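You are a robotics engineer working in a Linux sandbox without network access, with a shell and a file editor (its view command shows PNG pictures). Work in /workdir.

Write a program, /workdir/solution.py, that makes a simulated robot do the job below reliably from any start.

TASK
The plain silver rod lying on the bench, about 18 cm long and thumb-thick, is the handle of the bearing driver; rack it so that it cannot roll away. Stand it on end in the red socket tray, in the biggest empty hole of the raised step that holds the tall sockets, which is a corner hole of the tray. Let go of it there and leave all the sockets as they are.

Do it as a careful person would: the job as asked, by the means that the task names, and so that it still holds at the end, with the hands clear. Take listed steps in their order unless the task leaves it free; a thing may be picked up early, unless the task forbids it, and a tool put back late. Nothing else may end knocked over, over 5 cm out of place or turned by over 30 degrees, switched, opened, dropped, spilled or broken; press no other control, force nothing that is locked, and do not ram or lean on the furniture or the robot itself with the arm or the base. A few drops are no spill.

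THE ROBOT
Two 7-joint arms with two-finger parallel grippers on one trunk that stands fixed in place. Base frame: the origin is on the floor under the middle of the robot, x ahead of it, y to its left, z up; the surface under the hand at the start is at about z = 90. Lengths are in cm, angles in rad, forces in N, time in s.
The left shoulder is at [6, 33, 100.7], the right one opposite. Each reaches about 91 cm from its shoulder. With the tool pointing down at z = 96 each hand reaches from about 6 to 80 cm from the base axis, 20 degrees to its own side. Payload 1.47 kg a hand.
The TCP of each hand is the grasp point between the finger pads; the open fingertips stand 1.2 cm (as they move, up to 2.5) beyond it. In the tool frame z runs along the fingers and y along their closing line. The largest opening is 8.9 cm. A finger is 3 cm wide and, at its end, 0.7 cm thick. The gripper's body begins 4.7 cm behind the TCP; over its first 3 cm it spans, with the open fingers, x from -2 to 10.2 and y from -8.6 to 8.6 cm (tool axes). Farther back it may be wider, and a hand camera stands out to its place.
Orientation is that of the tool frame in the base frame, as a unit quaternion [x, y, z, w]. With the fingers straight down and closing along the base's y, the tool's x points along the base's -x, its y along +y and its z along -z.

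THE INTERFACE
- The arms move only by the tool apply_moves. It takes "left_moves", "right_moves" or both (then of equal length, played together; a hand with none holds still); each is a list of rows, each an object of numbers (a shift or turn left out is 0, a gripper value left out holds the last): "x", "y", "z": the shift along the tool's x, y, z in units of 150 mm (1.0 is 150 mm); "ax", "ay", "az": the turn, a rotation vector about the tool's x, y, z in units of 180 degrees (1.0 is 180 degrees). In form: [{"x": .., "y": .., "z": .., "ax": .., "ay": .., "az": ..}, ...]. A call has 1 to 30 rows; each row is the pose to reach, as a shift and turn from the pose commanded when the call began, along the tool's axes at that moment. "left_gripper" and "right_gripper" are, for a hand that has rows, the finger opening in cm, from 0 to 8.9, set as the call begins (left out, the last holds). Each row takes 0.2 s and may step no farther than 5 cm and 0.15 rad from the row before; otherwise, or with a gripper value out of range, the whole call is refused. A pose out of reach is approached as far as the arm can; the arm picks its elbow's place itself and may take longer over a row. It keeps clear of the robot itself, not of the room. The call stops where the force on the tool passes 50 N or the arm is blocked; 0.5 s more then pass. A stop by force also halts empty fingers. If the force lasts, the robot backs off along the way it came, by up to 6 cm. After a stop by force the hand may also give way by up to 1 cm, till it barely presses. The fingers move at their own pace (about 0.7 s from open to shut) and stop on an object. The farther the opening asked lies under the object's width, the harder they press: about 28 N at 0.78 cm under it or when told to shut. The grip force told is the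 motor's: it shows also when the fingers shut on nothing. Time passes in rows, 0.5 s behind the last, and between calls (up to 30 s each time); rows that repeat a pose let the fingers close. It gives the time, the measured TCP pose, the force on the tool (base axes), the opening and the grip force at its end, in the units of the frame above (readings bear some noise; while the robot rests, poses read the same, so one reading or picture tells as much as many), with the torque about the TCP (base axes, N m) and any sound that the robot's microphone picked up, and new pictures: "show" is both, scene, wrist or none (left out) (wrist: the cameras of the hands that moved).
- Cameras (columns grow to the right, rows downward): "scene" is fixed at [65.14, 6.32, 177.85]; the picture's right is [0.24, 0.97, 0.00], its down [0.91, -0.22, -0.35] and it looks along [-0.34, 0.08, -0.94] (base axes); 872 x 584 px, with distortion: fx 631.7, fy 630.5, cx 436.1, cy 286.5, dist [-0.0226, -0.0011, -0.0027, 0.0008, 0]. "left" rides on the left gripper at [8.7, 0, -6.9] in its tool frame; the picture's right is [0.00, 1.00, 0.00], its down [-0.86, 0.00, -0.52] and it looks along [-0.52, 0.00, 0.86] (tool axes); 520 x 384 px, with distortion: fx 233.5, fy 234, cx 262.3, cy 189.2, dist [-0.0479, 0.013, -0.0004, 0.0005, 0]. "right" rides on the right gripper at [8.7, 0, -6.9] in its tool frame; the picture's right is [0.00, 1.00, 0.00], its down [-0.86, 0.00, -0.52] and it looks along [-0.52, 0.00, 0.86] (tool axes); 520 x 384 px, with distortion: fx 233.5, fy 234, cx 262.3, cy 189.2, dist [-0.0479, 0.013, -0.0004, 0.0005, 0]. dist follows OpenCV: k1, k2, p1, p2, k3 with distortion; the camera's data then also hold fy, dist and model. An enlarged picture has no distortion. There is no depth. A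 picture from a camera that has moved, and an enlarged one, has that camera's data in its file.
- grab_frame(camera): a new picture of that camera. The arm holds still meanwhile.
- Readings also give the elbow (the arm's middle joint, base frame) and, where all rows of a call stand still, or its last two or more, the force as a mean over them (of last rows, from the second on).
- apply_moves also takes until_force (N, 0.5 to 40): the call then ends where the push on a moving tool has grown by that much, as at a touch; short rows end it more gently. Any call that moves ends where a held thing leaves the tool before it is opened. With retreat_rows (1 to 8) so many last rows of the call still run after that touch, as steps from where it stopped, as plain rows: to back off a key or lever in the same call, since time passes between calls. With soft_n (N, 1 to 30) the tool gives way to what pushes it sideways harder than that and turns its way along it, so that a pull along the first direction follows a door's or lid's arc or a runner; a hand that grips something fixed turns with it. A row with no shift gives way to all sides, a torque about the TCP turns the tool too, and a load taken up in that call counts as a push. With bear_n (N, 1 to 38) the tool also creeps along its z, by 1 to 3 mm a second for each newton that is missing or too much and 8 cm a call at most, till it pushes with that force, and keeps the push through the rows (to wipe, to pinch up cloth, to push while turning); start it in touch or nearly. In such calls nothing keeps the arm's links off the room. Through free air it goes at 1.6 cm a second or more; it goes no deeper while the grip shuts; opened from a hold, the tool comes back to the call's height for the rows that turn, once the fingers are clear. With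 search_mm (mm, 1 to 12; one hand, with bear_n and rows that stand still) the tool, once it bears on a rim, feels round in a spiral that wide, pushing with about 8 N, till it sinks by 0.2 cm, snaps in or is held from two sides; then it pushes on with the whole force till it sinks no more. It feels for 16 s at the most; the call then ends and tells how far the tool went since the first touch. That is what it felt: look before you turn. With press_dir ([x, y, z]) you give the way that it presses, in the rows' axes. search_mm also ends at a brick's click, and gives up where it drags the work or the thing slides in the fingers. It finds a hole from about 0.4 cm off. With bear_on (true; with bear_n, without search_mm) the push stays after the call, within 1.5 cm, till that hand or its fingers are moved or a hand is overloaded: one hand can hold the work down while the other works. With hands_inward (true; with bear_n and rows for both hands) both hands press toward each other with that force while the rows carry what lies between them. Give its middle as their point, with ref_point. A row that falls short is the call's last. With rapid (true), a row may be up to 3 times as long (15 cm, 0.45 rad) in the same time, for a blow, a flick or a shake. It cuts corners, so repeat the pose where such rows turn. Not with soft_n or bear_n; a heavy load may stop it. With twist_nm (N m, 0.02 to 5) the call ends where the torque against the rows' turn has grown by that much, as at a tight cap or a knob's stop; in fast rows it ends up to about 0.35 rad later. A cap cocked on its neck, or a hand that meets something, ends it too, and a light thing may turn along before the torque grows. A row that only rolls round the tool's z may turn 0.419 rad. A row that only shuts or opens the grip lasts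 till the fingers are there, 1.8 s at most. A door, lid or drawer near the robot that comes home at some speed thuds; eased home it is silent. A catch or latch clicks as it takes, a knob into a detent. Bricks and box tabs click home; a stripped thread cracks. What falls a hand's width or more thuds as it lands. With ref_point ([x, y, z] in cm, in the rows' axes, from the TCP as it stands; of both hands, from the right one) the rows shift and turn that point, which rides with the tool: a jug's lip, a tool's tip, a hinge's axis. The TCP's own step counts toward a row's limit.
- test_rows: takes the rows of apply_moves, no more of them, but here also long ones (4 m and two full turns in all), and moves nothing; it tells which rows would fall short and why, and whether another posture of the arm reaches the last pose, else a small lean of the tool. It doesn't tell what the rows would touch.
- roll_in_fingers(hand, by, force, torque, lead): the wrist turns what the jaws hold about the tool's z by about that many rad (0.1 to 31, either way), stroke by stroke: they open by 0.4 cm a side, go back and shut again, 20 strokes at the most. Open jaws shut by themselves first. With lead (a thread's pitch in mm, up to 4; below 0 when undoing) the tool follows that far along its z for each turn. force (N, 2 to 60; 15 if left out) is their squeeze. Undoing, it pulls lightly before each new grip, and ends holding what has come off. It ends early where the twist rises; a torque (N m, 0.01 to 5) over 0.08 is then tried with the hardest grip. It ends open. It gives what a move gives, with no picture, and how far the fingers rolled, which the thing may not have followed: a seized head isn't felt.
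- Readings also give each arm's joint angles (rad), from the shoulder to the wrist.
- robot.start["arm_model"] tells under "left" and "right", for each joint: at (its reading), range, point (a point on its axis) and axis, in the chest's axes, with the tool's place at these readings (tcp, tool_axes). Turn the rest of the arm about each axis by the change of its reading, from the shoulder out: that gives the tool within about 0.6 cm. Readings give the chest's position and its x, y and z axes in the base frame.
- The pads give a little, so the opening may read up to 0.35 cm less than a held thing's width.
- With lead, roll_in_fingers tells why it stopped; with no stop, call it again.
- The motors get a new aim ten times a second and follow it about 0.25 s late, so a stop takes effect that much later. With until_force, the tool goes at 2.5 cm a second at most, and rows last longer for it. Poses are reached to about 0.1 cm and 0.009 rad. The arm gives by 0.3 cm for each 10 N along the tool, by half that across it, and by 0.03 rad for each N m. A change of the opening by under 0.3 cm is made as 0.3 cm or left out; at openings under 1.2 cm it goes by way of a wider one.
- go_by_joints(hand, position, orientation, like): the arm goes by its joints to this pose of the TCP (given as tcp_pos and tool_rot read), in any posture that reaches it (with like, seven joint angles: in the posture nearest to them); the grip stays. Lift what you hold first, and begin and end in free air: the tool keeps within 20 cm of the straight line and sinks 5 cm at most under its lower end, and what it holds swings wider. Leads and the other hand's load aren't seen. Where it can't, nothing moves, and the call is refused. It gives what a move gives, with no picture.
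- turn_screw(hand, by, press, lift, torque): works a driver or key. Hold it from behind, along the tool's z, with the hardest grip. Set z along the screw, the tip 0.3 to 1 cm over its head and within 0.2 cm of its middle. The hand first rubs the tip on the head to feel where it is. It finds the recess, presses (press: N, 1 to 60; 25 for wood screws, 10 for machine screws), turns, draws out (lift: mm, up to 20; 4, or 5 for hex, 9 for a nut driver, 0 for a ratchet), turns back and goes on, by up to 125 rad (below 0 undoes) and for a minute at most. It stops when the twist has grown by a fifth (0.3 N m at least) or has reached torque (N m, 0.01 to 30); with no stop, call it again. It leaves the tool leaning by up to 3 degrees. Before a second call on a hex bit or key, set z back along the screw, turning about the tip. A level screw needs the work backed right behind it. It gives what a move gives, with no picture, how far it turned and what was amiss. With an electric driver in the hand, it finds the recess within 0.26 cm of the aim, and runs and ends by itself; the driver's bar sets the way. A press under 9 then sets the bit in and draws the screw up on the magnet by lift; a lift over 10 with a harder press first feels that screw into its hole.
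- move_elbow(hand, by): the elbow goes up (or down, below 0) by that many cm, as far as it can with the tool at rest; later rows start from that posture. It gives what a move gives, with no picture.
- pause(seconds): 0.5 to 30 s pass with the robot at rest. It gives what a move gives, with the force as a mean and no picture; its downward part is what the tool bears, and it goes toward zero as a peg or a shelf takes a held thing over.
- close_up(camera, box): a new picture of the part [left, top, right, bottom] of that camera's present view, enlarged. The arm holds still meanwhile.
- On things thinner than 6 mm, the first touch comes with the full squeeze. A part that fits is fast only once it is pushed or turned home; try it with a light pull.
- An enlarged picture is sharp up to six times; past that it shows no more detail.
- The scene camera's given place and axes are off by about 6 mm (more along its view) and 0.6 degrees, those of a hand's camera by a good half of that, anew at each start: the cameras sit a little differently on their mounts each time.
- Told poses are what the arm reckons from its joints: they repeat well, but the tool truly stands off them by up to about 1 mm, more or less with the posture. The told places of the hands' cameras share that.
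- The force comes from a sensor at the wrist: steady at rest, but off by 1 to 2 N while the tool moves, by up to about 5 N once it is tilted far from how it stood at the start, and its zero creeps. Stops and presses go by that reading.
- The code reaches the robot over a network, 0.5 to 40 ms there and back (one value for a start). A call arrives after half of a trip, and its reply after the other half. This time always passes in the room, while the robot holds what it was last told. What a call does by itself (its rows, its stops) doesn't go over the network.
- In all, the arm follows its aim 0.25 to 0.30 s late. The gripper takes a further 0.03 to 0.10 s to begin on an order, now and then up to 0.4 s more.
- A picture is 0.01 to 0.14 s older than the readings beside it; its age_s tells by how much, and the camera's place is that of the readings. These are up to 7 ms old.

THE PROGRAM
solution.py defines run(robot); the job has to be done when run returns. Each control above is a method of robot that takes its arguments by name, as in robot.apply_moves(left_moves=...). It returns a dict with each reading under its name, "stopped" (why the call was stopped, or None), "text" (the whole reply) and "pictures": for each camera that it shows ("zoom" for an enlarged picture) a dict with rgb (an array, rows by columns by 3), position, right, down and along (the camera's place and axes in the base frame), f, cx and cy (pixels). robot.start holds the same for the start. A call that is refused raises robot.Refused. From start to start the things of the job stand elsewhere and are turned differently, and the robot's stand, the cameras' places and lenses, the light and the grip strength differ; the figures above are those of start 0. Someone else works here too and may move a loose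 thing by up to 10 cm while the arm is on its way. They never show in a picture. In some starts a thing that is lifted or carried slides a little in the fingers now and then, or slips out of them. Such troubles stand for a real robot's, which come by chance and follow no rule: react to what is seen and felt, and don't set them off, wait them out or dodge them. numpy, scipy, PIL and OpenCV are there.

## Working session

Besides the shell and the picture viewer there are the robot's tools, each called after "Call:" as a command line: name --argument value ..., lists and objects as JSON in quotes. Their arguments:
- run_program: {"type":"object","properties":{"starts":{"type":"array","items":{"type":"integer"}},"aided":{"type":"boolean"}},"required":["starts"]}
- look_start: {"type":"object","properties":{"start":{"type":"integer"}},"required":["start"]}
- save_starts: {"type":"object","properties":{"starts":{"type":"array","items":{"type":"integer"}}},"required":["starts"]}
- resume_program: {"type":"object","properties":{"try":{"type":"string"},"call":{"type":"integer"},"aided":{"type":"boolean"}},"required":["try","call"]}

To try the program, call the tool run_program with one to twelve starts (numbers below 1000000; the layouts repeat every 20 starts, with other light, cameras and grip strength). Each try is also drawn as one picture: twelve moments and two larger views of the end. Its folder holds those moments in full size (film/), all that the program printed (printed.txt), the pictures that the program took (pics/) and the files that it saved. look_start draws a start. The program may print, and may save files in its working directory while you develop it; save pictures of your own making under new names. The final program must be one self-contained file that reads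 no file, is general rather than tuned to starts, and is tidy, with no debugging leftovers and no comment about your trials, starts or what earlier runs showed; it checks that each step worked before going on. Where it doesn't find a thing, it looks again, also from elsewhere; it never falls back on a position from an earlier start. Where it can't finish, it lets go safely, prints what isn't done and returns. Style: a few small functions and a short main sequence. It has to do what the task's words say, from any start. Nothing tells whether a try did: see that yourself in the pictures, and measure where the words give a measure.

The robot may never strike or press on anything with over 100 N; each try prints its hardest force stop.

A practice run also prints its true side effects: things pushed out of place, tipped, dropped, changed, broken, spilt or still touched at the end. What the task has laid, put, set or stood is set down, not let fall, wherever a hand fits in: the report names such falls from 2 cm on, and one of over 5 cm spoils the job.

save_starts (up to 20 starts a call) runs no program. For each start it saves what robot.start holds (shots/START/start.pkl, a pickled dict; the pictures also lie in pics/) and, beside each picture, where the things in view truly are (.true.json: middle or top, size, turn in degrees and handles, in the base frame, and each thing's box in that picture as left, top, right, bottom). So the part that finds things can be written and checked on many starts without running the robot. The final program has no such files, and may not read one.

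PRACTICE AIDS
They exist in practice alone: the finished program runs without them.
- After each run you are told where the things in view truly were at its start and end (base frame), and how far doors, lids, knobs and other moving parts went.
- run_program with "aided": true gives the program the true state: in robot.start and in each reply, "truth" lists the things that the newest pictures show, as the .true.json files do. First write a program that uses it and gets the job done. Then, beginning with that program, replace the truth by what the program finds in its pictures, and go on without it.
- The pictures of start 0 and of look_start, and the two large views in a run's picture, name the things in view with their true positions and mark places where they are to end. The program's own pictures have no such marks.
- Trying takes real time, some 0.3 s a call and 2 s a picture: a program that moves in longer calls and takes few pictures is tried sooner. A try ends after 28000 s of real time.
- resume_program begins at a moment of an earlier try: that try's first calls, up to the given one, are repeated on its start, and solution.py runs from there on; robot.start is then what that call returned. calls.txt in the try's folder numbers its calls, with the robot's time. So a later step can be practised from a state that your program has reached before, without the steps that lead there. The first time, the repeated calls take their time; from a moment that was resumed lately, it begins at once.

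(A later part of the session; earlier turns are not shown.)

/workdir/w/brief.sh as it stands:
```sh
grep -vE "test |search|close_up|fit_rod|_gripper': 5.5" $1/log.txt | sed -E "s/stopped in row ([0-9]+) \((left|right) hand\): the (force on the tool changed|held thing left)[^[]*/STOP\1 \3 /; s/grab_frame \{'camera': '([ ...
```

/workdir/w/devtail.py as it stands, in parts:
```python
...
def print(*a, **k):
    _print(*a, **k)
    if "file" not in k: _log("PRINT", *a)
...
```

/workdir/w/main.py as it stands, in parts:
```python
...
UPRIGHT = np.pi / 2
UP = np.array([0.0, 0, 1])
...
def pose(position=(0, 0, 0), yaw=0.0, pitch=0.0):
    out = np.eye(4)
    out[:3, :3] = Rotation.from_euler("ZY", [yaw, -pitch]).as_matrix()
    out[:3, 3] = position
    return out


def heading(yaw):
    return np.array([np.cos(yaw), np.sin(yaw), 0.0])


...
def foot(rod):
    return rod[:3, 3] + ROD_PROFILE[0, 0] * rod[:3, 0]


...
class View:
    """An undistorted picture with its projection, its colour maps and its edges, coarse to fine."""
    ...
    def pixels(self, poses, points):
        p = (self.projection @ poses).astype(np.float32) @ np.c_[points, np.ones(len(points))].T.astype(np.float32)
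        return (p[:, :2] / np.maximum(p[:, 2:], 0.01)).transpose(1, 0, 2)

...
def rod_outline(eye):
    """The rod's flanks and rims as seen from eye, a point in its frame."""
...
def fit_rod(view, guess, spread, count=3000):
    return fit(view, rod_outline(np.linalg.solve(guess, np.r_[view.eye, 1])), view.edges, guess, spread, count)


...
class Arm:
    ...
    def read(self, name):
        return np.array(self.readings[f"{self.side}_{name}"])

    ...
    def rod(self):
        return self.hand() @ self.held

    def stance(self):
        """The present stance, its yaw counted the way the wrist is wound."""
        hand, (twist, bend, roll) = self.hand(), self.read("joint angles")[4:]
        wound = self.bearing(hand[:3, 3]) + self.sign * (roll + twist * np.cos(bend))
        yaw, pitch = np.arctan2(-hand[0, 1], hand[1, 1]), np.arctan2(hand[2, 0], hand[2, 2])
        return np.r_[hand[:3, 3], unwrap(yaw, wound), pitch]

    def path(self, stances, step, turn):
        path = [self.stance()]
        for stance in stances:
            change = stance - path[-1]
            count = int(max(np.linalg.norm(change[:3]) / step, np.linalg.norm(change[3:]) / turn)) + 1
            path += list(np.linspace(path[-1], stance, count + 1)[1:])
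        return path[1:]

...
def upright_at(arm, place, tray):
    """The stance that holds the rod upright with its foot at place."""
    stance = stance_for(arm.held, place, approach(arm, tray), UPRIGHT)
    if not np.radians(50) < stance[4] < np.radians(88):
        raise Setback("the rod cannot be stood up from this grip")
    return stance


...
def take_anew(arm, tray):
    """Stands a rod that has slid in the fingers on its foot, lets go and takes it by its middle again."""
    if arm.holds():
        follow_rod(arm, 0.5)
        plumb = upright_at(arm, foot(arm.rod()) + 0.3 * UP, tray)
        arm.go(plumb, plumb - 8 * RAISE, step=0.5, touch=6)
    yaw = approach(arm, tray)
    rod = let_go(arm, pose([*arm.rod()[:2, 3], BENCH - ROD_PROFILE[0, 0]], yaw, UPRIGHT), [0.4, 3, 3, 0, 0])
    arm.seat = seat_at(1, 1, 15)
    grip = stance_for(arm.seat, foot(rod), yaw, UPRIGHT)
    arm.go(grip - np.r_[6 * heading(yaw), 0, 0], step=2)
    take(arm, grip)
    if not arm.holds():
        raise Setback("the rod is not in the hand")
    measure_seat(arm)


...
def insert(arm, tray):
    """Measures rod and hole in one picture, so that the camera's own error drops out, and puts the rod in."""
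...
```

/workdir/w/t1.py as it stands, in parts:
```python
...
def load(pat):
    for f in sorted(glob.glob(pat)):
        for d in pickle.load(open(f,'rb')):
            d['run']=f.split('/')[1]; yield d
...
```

```bash
cd /workdir && sed -E "s/stopped in row ([0-9]+) \((left|right) hand\): the (force on the tool changed|held thing left)[^[]*/STOP\1 \3 /; s/grab_frame \{'camera': '([a-z]+)'\}/\1/; s/\{'until_force': ([0-9]+)\}/uf\1/; s/ +/ /g; s/'(left|right)_gripper'/g/" runs/032_start2012/log.txt | awk '!/fit_rod/ || prev ~ /XX/ {print} /fit_rod/ {last=$0} {prev=$0}' | cut -c1-170 | head -50; grep -A1 -B1 "5 {} " runs/032_start2012/log.txt | head -0; python - <<'EOF'
import pickle,numpy as np
for d in pickle.load(open('/workdir/runs/032_start2012/data.pkl','rb')):
    if d['where'][1] in('let_go','measure_seat'): print(d['where'][1],d['rod']['centre'],[(round(f[4],2),np.round(f[5][:3,3],2)) for f in d['fits']])
EOF
```

```text
 169.3 #2 right ([68.3, -5.6, 99.2], 25.0, 92)
 169.3 follow 0.35 0.38 0.37 0.56 0.51 0.31 held [-4.73 0.14 -4.63] 17.9 foot [69.53 -4.62 90.16] rise 86.2
 169.3 PRINT Taking the rod anew: the rod sits badly in the fingers.
 171.9 #5 right ([68.3, -5.6, 99.2], 25.0, 92)
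 171.9 follow 0.35 0.37 0.38 0.52 0.52 0.35 held [-4.72 0.14 -4.67] 18.2 foot [69.57 -4.56 90.17] rise 85.9
 174.2 #6 right 20 uf6 [67.59, -6.71, 105.22] F [-1.5, 1.4, -0.1] q [ 2.1 0.5 -2.2] w 2.31 27.2 STOP6 force on the tool changed [69.0, -5.4, 99.3] 
 175.4 #7 right 1 {g: 5.5} [67.59, -6.71, 105.22] F [-1.9, 1.2, 0.0] q [ 2.1 0.5 -2.2] w 5.49 0.0 [68.2, -6.5, 99.2] 
 177.7 #8 right 5 {} [61.17, -12.98, 109.23] F [-1.7, 0.9, -0.1] q [ 1.9 0.4 -2.1] w 5.49 0.0 [68.3, -6.2, 99.2] 
 177.7 #9 right ([68.3, -6.2, 99.2], -161.0, 90)
 180.4 #10 right 5 {} [63.34, -10.68, 99.84] F [-1.7, 1.1, -0.2] q [ 2.3 0.7 -2.4] w 5.49 0.1 [68.3, -6.2, 99.2] 
 183.6 #11 right 13 uf6 [67.72, -6.44, 99.88] F [-1.8, 1.1, -0.1] q [ 2.3 0.7 -2.4] w 5.49 0.1 [68.3, -6.2, 99.2] 
 184.7 #12 right 1 {g: 0} [67.74, -6.47, 99.92] F [-1.2, 0.7, 0.4] q [ 2.3 0.7 -2.4] w 2.27 26.8 [68.2, -6.0, 99.2] 
 185.7 #14 right ([68.2, -6.0, 99.2], 137.0, 90)
 187.1 #16 right ([68.2, -6.0, 99.2], 138.0, 90)
 187.1 follow 0.32 0.49 0.32 0.29 0.34 0.37 held [-0.81 0.11 -1.18] 13.8 foot [68.24 -5.94 89.64] rise 88.6
 189.1 #17 right 5 {} [71.37, -7.21, 105.06] F [-1.7, 0.9, -2.1] q [ 2.1 0.6 -2.2] w 2.27 26.7 [71.7, -7.0, 99.3] 
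 190.1 #19 right ([71.6, -6.9, 99.2], -134.0, 88)
 190.1 follow 0.32 0.27 0.36 0.59 0.51 0.38 held [-5.19 0.08 -2.36] 19.0 foot [72.68 -5.78 90.26] rise 84.6
 190.1 PRINT Taking the rod anew: the rod sits badly in the fingers.
 192.6 #22 right ([71.6, -6.9, 99.2], -135.0, 88)
 192.6 follow 0.33 0.27 0.36 0.53 0.49 0.38 held [-5.15 0.12 -2.45] 19.7 foot [72.76 -5.62 90.28] rise 84.1
 195.2 #23 right 21 uf6 [72.47, -6.06, 105.05] F [-1.7, 1.0, -0.4] q [ 2. 0.6 -2. ] w 2.27 27.0 STOP8 force on the tool changed [72.4, -6.2, 99.3] 
 196.1 #24 right 1 {g: 5.5} [72.47, -6.06, 105.05] F [-1.8, 1.0, -0.2] q [ 2. 0.6 -2. ] w 5.53 0.0 [72.1, -6.6, 99.2] 
 197.8 #25 right 5 {} [66.0, -12.32, 109.02] F [-1.7, 0.9, -0.1] q [ 1.8 0.5 -2. ] w 5.53 0.2 [71.9, -6.6, 99.2] 
 197.8 #26 right ([71.9, -6.6, 99.2], -72.0, 90)
 199.8 #27 right 5 {} [67.03, -11.23, 99.95] F [-1.7, 1.1, -0.2] q [ 2.2 0.7 -2.4] w 5.53 0.0 [71.9, -6.6, 99.2] 
 202.9 #28 right 13 uf6 [71.46, -6.91, 99.81] F [-1.7, 1.0, -0.3] q [ 2.2 0.7 -2.3] w 5.53 0.0 [71.9, -6.6, 99.2] 
 204.1 #29 right 1 {g: 0} [71.47, -6.96, 99.83] F [-1.4, 0.5, 0.3] q [ 2.2 0.7 -2.3] w 2.27 26.7 [71.9, -6.6, 99.2] 
 205.1 #31 right ([71.9, -6.6, 99.2], 121.0, 90)
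 206.4 #33 right ([71.9, -6.6, 99.2], 121.0, 90)
 206.4 follow 0.24 0.52 0.33 0.35 0.35 0.38 held [-0.73 0.17 -1.04] 13.8 foot [71.77 -6.36 89.65] rise 88.8
 208.3 #34 right 4 {} [71.64, -7.24, 105.06] F [-1.8, 1.4, -1.9] q [ 2.1 0.7 -2.2] w 2.27 27.2 [72.0, -6.8, 104.4] 
 209.3 #36 right ([72.0, -6.8, 104.4], -129.0, 89)
 209.3 follow 0.31 0.51 0.39 0.39 0.35 0.38 held [-0.67 0.13 -1.23] 15.4 foot [72.42 -6.22 94.86] rise 88.6
 209.3 fit_tray 0.76 [72.99 7.64 93.43] yaw 74.7 rise 1.0 moved [ 0.4 -0.2 -0.37]
 209.3 fit_tray 0.76 [72.97 7.55 93.55] yaw 74.8 rise 0.8 moved [ 0.31 -0.2 -0.25]
 218.8 #37 right 15 uf4 [72.32, 6.87, 104.57] F [-2.1, 0.9, -2.1] q [ 2.2 0.4 -2.1] w 2.27 27.0 [72.7, 7.2, 103.8] 
 219.8 #39 right ([72.7, 7.2, 103.8], 146.0, 90)
 219.8 follow 0.36 0.53 0.38 0.50 0.48 0.50 held [-0.83 0.1 -1.22] 15.2 foot [73. 7.59 94.23] rise 89.7
 219.8 fit_tray 0.47 [73. 7.68 93.54] yaw 74.8 rise 0.8 moved [0.05 0.01 0.11]
 223.5 #40 right 15 uf5 [72.32, 6.86, 100.36] F [-1.7, 1.1, -0.4] q [ 2.4 0.5 -2.2] w 2.27 27.1 STOP14 force on the tool changed [72.7, 7.2, 99.6] 
 224.6 #42 right ([72.7, 7.2, 99.6], 24.0, 90)
 224.6 follow 0.41 0.63 0.44 0.46 0.41 0.40 held [-0.81 0.11 -1.27] 15.3 foot [72.95 7.66 90.04] rise 89.8
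 226.2 #43 right 1 {g: 5.5} [72.32, 6.86, 100.36] F [-1.9, 0.8, -0.1] q [ 2.4 0.5 -2.2] w 5.53 0.1 [72.6, 7.2, 99.6] 
 227.9 #44 right 5 {} [65.76, 0.67, 104.33] F [-1.8, 0.9, 0.1] q [ 2.3 0.5 -2.3] w 5.53 0.0 [72.6, 7.2, 99.6] 
 227.9 #45 right ([72.6, 7.2, 99.6], -17.0, 90)
 228.9 #46 right 1 {g: 5.5} [65.79, 0.66, 104.31] F [-2.0, 1.0, -0.1] q [ 2.3 0.5 -2.3] w 5.53 0.2 [72.6, 7.2, 99.6] 
 234.2 #47 right 18 {} [32.06, -44.89, 120.15] F [-0.2, -0.3, 0.1] q [-0. 1.8 0. ] w 5.53 0.0 [72.6, 7.2, 99.6] 
let_go [68.3, -6.2, 99.2] [(np.float32(0.56), array([68.46, -5.84, 98.88]))]
measure_seat [68.2, -6.0, 99.2] [(np.float32(0.47), array([68.32, -5.77, 98.85]))]
let_go [71.9, -6.6, 99.2] [(np.float32(0.56), array([72.14, -6.3 , 98.89]))]
measure_seat [71.9, -6.6, 99.2] [(np.float32(0.5), array([71.96, -6.26, 98.85]))]
let_go [72.6, 7.2, 99.6] [(np.float32(0.58), array([73.4 ,  8.19, 99.15]))]
```

```bash
cd /workdir && cat > w/ov2.py <<'EOF'
import sys,pickle; sys.path.insert(0,'w')
from main import *
ims=[]
for f,n in [a.split('#') for a in sys.argv[1:]]:
    d=[d for d in pickle.load(open(f'runs/{f}/data.pkl','rb')) if d['n']==int(n)][0]
    v=View(d); k=3; x0,y0=190,120
    im=cv2.resize(v.rgb[y0:y0+230,x0:x0+140].astype(np.uint8),None,fx=k,fy=k,interpolation=cv2.INTER_CUBIC); raw=im.copy()
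    P=d['hand']@d['held']; T=pose(d['rod']['centre'],0,UPRIGHT)
    for Q,c in ((P,(255,0,0)),(T,(0,255,0))):
        S=rod_outline(np.linalg.solve(Q,np.r_[v.eye,1]))
        a,b=v.pixels(Q[None],S[:,0])[:,0],v.pixels(Q[None],S[:,1])[:,0]
        for p,q in zip(a.T,b.T): cv2.line(im,tuple((((p-[x0,y0])+.5)*k).astype(int)),tuple((((q-[x0,y0])+.5)*k).astype(int)),c,1)
    ims+=[raw,im]; print(n,'est',P[:3,3].round(2),P[:3,0].round(3),'true',d['rod']['centre'],'tcp',d['hand'][:3,3].round(2))
cv2.imwrite('w/a.png',np.hstack(ims)[...,::-1])
EOF
python w/ov2.py 032_start2012#5 032_start2012#22
```

```text
5 est [69.05 -4.96 99.35] [-0.057 -0.043  0.997] true [68.3, -5.6, 99.2] tcp [ 66.27  -6.88 105.06]
22 est [72.09 -6.28 99.43] [-0.073 -0.073  0.995] true [71.6, -6.9, 99.2] tcp [ 71.34  -7.17 105.02]
```

View /workdir/w/a.png

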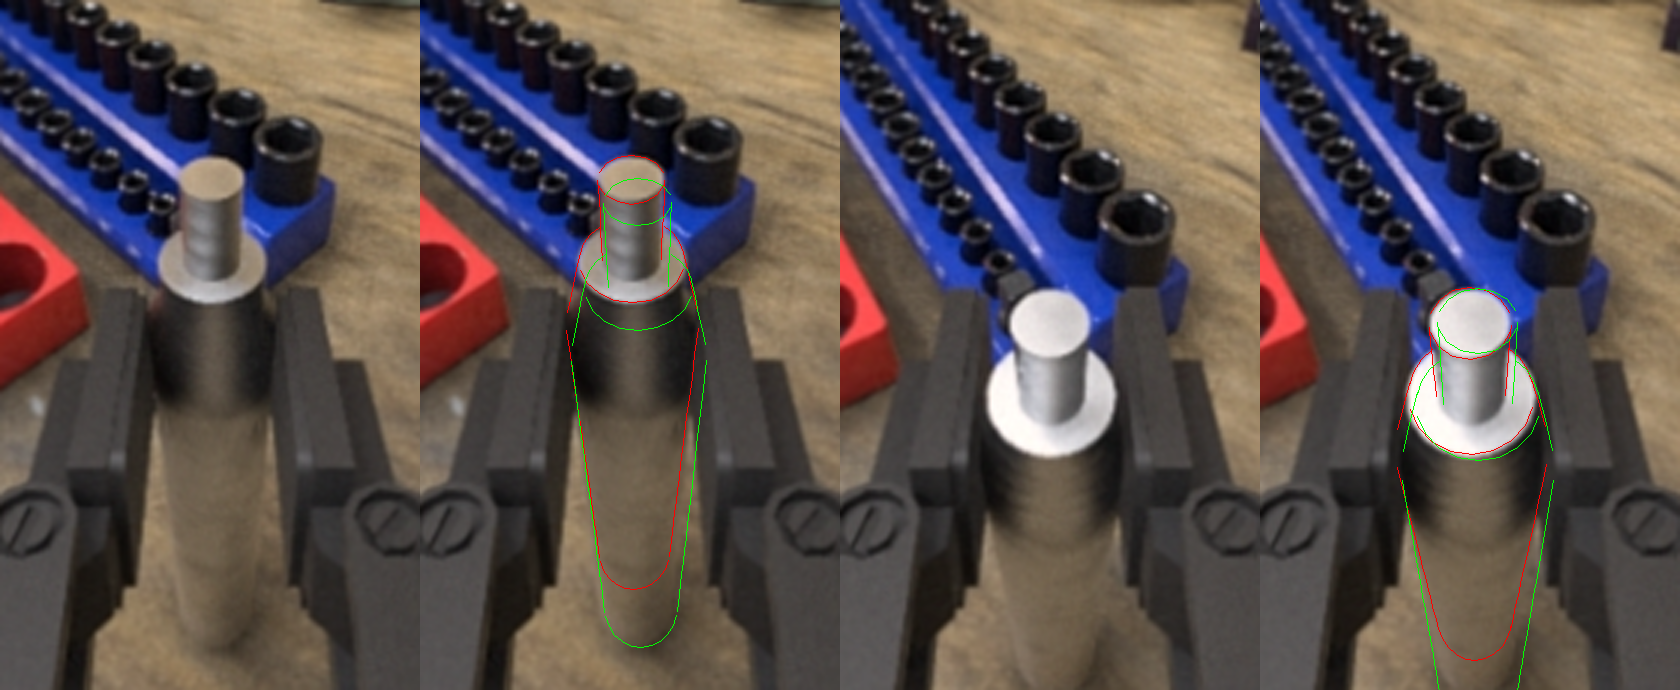

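```bash
cd /workdir && cat > w/t12.py <<'EOF'
import sys,pickle,glob; sys.path.insert(0,'w')
from main import *
for f in sorted(glob.glob('runs/0*/data.pkl')):
    try: D=pickle.load(open(f,'rb'))
    except: continue
    last=None
    for d in D:
        if 'held' not in d or 'seat' not in d or not d.get('rod') or 'pictures' not in d: continue
        P=d['hand']@d['held']; sl=np.linalg.solve(d['seat'],d['held'])
        if P[2,0]<0.9 or abs(sl[0,3])<1.5 or (last is not None and abs(d['n']-last)<4): continue
        last=d['n']; v=View(d); top=(P@[7.34,0,0,1])[:3]; yaw=np.arctan2(-d['hand'][0,1],d['hand'][1,1])
        c=np.array(d['rod']['centre']); true=np.degrees(np.arcsin((top-c)@heading(yaw)/7.34))
        out=[]
        for lean in range(-12,13,3):
            G=pose(top,yaw,UPRIGHT-np.radians(lean))@pose([-7.34,0,0])
            out.append(fit_rod(v,G,[0.5,0.2,0.5,0.0,0.012],1500)[0])
        print(f[5:-9],d['n'],'slide %.1f'%sl[0,3],'est %.1f'%np.degrees(np.arcsin(P[:3,0]@heading(yaw))),'top-truth %.1f'%true,'seatlean %.1f'%np.degrees(np.arcsin((d['hand']@d['seat'])[:3,0]@heading(yaw))),' '.join('%02d'%round(100*s) for s in out))
EOF
python w/t12.py
```

```text
014_start1 73 slide -4.6 est 1.3 top-truth -5.2 seatlean 0.2 33 38 50 55 47 48 40 36 31
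014_start1 97 slide -4.3 est 2.0 top-truth -5.0 seatlean 0.2 29 36 48 59 52 49 43 39 35
014_start1 101 slide -4.3 est 1.1 top-truth -6.6 seatlean -2.0 34 47 57 55 52 46 39 35 33
014_start6 50 slide -4.4 est -5.3 top-truth -4.1 seatlean -0.1 39 41 57 54 48 40 37 32 29
014_start6 74 slide -4.6 est -5.1 top-truth -4.1 seatlean 0.1 39 43 58 56 50 42 39 31 31
014_start6 78 slide -4.5 est -0.5 top-truth 0.6 seatlean 4.8 22 25 39 48 57 54 46 32 31
014_start6 99 slide -2.8 est -13.0 top-truth 6.9 seatlean 0.3 39 26 32 31 34 39 31 30 29
014_start6 106 slide -2.8 est 0.5 top-truth 20.6 seatlean 14.2 25 13 23 44 50 37 34 34 28
014_start6 163 slide -4.2 est 2.5 top-truth 0.4 seatlean -0.1 27 40 46 56 60 67 51 40 38
014_start6 167 slide -4.2 est -0.5 top-truth -3.1 seatlean -2.9 43 48 56 60 65 49 44 36 31
016_start1 126 slide -4.1 est 15.0 top-truth 10.2 seatlean 0.6 31 25 32 31 36 38 46 57 62
016_start1 157 slide -4.8 est 3.3 top-truth 5.2 seatlean -0.5 20 22 27 21 36 34 24 25 19
016_start1 162 slide -3.8 est -3.6 top-truth 0.0 seatlean -3.4 26 27 32 38 36 30 26 25 22
016_start10 104 slide -4.2 est 1.8 top-truth -3.1 seatlean 0.1 18 27 38 50 54 55 42 36 35
016_start10 109 slide -4.2 est 0.2 top-truth -4.6 seatlean -1.6 32 42 56 61 59 48 42 36 33
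016_start10 137 slide -7.9 est -1.3 top-truth 23.5 seatlean 0.2 13 19 24 30 28 30 29 21 19
016_start12 105 slide -4.5 est 9.6 top-truth 20.7 seatlean 0.8 28 27 34 35 43 45 42 52 59
016_start12 110 slide -4.4 est 0.0 top-truth 9.7 seatlean -8.7 30 33 38 40 54 59 58 50 42
016_start12 138 slide -6.8 est -7.3 top-truth 6.8 seatlean -0.3 23 17 24 09 12 12 11 10 11
016_start12 143 slide -7.5 est 0.9 top-truth 13.0 seatlean 7.4 31 23 17 18 33 16 10 10 11
025_start105 49 slide -4.5 est 1.6 top-truth 2.8 seatlean -0.1 30 35 40 44 51 50 45 36 30
025_start105 54 slide -4.5 est -1.6 top-truth 0.8 seatlean -1.7 39 44 50 49 47 41 29 25 26
032_start2012 2 slide -4.8 est -3.8 top-truth 3.6 seatlean -0.9 34 38 50 54 53 51 45 43 40
032_start2012 19 slide -4.6 est -5.4 top-truth 0.1 seatlean -0.2 38 52 59 56 49 36 33 32 29
```

```bash
cd /workdir && python - <<'EOF'
s=open('w/main.py').read()
def rep(a,b):
    global s
    assert s.count(a)==1,a
    s=s.replace(a,b)
rep('''        plumb = upright_at(arm, foot(arm.rod()) + 0.3 * UP, tray)
''','''        leaning = arm.rod()[2, 0] < np.cos(0.12)
        plumb = upright_at(arm, foot(arm.rod()) + 0.3 * UP, tray) if leaning else arm.stance()
''')
open('w/main.py','w').write(s)
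EOF
cat w/main.py w/devtail.py > solution.py
```

```text
(no output)
```

Call:
run_program --starts '[2012,20905,31002,826,422,10804]' --aided true

```text
start 2012: the program ran to its end; ended at 70 s after 39 calls; force stops 0; side effects: none; picture: runs/033_start2012/film.png
truly, at the start (base frame, cm): driver handle middle [41.9, 7.3, 91.2], turned 99.0 degrees; red tray back row 1 hole top [72.7, 7.3, 90.4], turned -105.0 degrees
truly, at the end (base frame, cm): driver handle middle [72.6, 7.4, 99.6], turned 37.0 degrees; red tray back row 1 hole top [72.7, 7.3, 90.4], turned -105.0 degrees
truly, parts that move: tester hex turns from 0 (shut) to 60 (open) degrees: 0 at the start, 0 to 0 on the way, 0 at the end; red peak pointer turns from 0 (shut) to 62 (open) degrees: 0 at the start, 0 to 0 on the way, 0 at the end
Done: the rod stands in the corner hole of the red tray.

start 20905: the program ran to its end; ended at 174 s after 115 calls; force stops 0; side effects: none; picture: runs/033_start20905/film.png
truly, at the start (base frame, cm): driver handle middle [45.1, -4.5, 91.2], turned -87.0 degrees; red tray back row 1 hole top [67.7, 12.3, 90.4], turned -105.0 degrees; short socket middle [64.3, 14.4, 91.7], turned -111.0 degrees; short socket middle [64.9, 16.4, 91.7], turned -131.0 degrees; short socket middle [65.4, 18.4, 91.7], turned -107.0 degrees; short socket middle [66.0, 20.5, 91.7], turned -139.0 degrees; short socket middle [66.8, 22.6, 91.8], turned -35.0 degrees; short socket middle [67.5, 25.0, 91.8], turned -109.0 degrees
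truly, at the end (base frame, cm): driver handle middle [67.5, 12.2, 99.6], turned -27.0 degrees; red tray back row 1 hole top [67.7, 12.3, 90.4], turned -105.0 degrees; tester hex middle [50.3, -48.9, 95.0], turned to 0.0 degrees (shut 0.0, open 60.0); red peak pointer middle [54.8, -46.7, 94.6], turned to 0.0 degrees (shut 0.0, open 62.0)
truly, parts that move: tester hex turns from 0 (shut) to 60 (open) degrees: 0 at the start, 0 to 0 on the way, 0 at the end; red peak pointer turns from 0 (shut) to 62 (open) degrees: 0 at the start, 0 to 0 on the way, 0 at the end
Setback: stopped in row 7 (right hand): the held thing left the tool; the commanded pose is now the measured one.
Setback: stopped in row 6 (right hand): the held thing left the tool; the commanded pose is now the measured one.
Setback: stopped in row 24 (right hand): the held thing left the tool; the commanded pose is now the measured one.
Setback: stopped in row 5 (left hand): the held thing left the tool; the commanded pose is now the measured one.
Done: the rod stands in the corner hole of the red tray.

start 31002: the program ran to its end; ended at 271 s after 172 calls; force stops 0; side effects: none; picture: runs/033_start31002/film.png
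truly, at the start (base frame, cm): driver handle middle [48.1, -19.7, 91.2], turned 115.0 degrees; red tray back row 1 hole top [67.7, 2.3, 90.4], turned -105.0 degrees; short socket middle [64.3, 4.4, 91.7], turned -111.0 degrees; short socket middle [64.9, 6.4, 91.7], turned -131.0 degrees; short socket middle [65.4, 8.4, 91.7], turned -107.0 degrees; short socket middle [66.0, 10.5, 91.7], turned -139.0 degrees; short socket middle [66.8, 12.6, 91.8], turned -35.0 degrees; short socket middle [67.5, 15.0, 91.8], turned -109.0 degrees; short socket middle [68.3, 17.6, 91.8], turned -105.0 degrees; short socket middle [69.1, 20.4, 91.8], turned -103.0 degrees; deep socket middle [71.9, 15.8, 93.5], turned -85.0 degrees; socket tray middle [70.4, 18.2, 91.9], turned -105.0 degrees; deep socket middle [72.8, 18.5, 93.5], turned -113.0 degrees; deep socket middle [73.7, 21.2, 93.5], turned -83.0 degrees; deep socket middle [74.4, 23.6, 93.5], turned 65.0 degrees; large drive adapter middle [74.3, -2.5, 92.2], turned -62.0 degrees
truly, at the end (base frame, cm): driver handle middle [70.6, 1.1, 99.6], turned 4.0 degrees; red tray back row 1 hole top [70.6, 1.2, 90.4], turned -100.0 degrees
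truly, parts that move: tester hex turns from 0 (shut) to 60 (open) degrees: 0 at the start, 0 to 0 on the way, 0 at the end; red peak pointer turns from 0 (shut) to 62 (open) degrees: 0 at the start, 0 to 0 on the way, 0 at the end
Setback: stopped in row 10 (right hand): the held thing left the tool; the commanded pose is now the measured one.
Taking the rod anew: the rod sits badly in the fingers.
Taking the rod anew: the rod sits badly in the fingers.
Taking the rod anew: the rod sits badly in the fingers.
Taking the rod anew: the rod sits badly in the fingers.
Setback: the rod is not in the hand.
Setback: stopped in row 9 (right hand): the held thing left the tool; the commanded pose is now the measured one.
Done: the rod stands in the corner hole of the red tray.

start 826: the program ran to its end; ended at 100 s after 63 calls; force stops 0; side effects: none; picture: runs/033_start826/film.png
truly, at the start (base frame, cm): driver handle middle [56.1, -14.4, 91.2], turned 67.0 degrees; red tray back row 1 hole top [72.7, 2.3, 90.4], turned -105.0 degrees; short socket middle [69.3, 4.4, 91.7], turned -111.0 degrees; short socket middle [69.9, 6.4, 91.7], turned -131.0 degrees; short socket middle [70.4, 8.4, 91.7], turned -107.0 degrees; short socket middle [71.0, 10.5, 91.7], turned -139.0 degrees; short socket middle [71.8, 12.6, 91.8], turned -35.0 degrees
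truly, at the end (base frame, cm): driver handle middle [72.7, 2.4, 99.6], turned -3.0 degrees; red tray back row 1 hole top [72.7, 2.3, 90.4], turned -105.0 degrees; tester hex middle [55.2, -58.9, 95.0], turned to 0.0 degrees (shut 0.0, open 60.0); red peak pointer middle [59.8, -56.7, 94.6], turned to 0.0 degrees (shut 0.0, open 62.0)
truly, parts that move: tester hex turns from 0 (shut) to 60 (open) degrees: 0 at the start, 0 to 0 on the way, 0 at the end; red peak pointer turns from 0 (shut) to 62 (open) degrees: 0 at the start, 0 to 0 on the way, 0 at the end
Setback: the rod is no longer where it was seen.
Done: the rod stands in the corner hole of the red tray.

start 422: the program ran to its end; ended at 127 s after 81 calls; force stops 0; side effects: none; picture: runs/033_start422/film.png
truly, at the start (base frame, cm): driver handle middle [48.1, -19.7, 91.2], turned 115.0 degrees; red tray back row 1 hole top [67.7, 2.3, 90.4], turned -105.0 degrees; short socket middle [64.3, 4.4, 91.7], turned -111.0 degrees; short socket middle [64.9, 6.4, 91.7], turned -131.0 degrees; short socket middle [65.4, 8.4, 91.7], turned -107.0 degrees; short socket middle [66.0, 10.5, 91.7], turned -139.0 degrees; short socket middle [66.8, 12.6, 91.8], turned -35.0 degrees; short socket middle [67.5, 15.0, 91.8], turned -109.0 degrees; short socket middle [68.3, 17.6, 91.8], turned -105.0 degrees; short socket middle [69.1, 20.4, 91.8], turned -103.0 degrees; deep socket middle [71.9, 15.8, 93.5], turned -85.0 degrees; socket tray middle [70.4, 18.2, 91.9], turned -105.0 degrees; deep socket middle [72.8, 18.5, 93.5], turned -113.0 degrees; large drive adapter middle [74.3, -2.5, 92.2], turned -62.0 degrees; deep socket middle [73.7, 21.2, 93.5], turned -83.0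 degrees; small drive adapter middle [73.7, -4.5, 91.7], turned -64.0 degrees
truly, at the end (base frame, cm): driver handle middle [67.9, 2.2, 99.6], turned -17.0 degrees; red tray back row 1 hole top [67.7, 2.3, 90.4], turned -105.0 degrees; tester hex middle [50.2, -58.9, 95.0], turned to 0.0 degrees (shut 0.0, open 60.0); red peak pointer middle [54.8, -56.7, 94.6], turned to 0.0 degrees (shut 0.0, open 62.0)
truly, parts that move: tester hex turns from 0 (shut) to 60 (open) degrees: 0 at the start, 0 to 0 on the way, 0 at the end; red peak pointer turns from 0 (shut) to 62 (open) degrees: 0 at the start, 0 to 0 on the way, 0 at the end
Setback: stopped in row 17 (right hand): the held thing left the tool; the commanded pose is now the measured one.
Setback: stopped in row 6 (right hand): the held thing left the tool; the commanded pose is now the measured one.
Done: the rod stands in the corner hole of the red tray.

start 10804: the program ran to its end; ended at 78 s after 41 calls; force stops 0; side effects: none; picture: runs/033_start10804/film.png
truly, at the start (base frame, cm): driver handle middle [61.6, -38.0, 91.2], turned 124.0 degrees; red tray back row 1 hole top [72.7, 2.3, 90.4], turned -105.0 degrees; short socket middle [69.3, 4.4, 91.7], turned -111.0 degrees; short socket middle [69.9, 6.4, 91.7], turned -131.0 degrees; short socket middle [70.4, 8.4, 91.7], turned -107.0 degrees; short socket middle [71.0, 10.5, 91.7], turned -139.0 degrees; short socket middle [71.8, 12.6, 91.8], turned -35.0 degrees; tester hex middle [55.2, -58.9, 95.0], turned to 0.0 degrees (shut 0.0, open 60.0); short socket middle [72.5, 15.0, 91.8], turned -109.0 degrees; red peak pointer middle [59.8, -56.7, 94.6], turned to 0.0 degrees (shut 0.0, open 62.0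); short socket middle [73.3, 17.6, 91.8], turned -105.0 degrees; short socket middle [74.1, 20.4, 91.8], turned -103.0 degrees; deep socket middle [76.9, 15.8, 93.5], turned -85.0 degrees; socket tray middle [75.4, 18.2, 91.9], turned -105.0 degrees; deep socket middle [77.8, 18.5, 93.5], turned -113.0 degrees
truly, at the end (base frame, cm): driver handle middle [72.6, 2.3, 99.6], turned -4.0 degrees; red tray back row 1 hole top [72.7, 2.3, 90.4], turned -105.0 degrees; tester hex middle [55.2, -58.9, 95.0], turned to 0.0 degrees (shut 0.0, open 60.0); red peak pointer middle [59.8, -56.7, 94.6], turned to 0.0 degrees (shut 0.0, open 62.0)
truly, parts that move: tester hex turns from 0 (shut) to 60 (open) degrees: 0 at the start, 0 to 0 on the way, 0 at the end; red peak pointer turns from 0 (shut) to 62 (open) degrees: 0 at the start, 0 to 0 on the way, 0 at the end; parts scale tare button slides from 0 (shut) to 2 (open) mm: -0 at the start, -0 to -0 on the way, -0 at the end
Done: the rod stands in the corner hole of the red tray.
```

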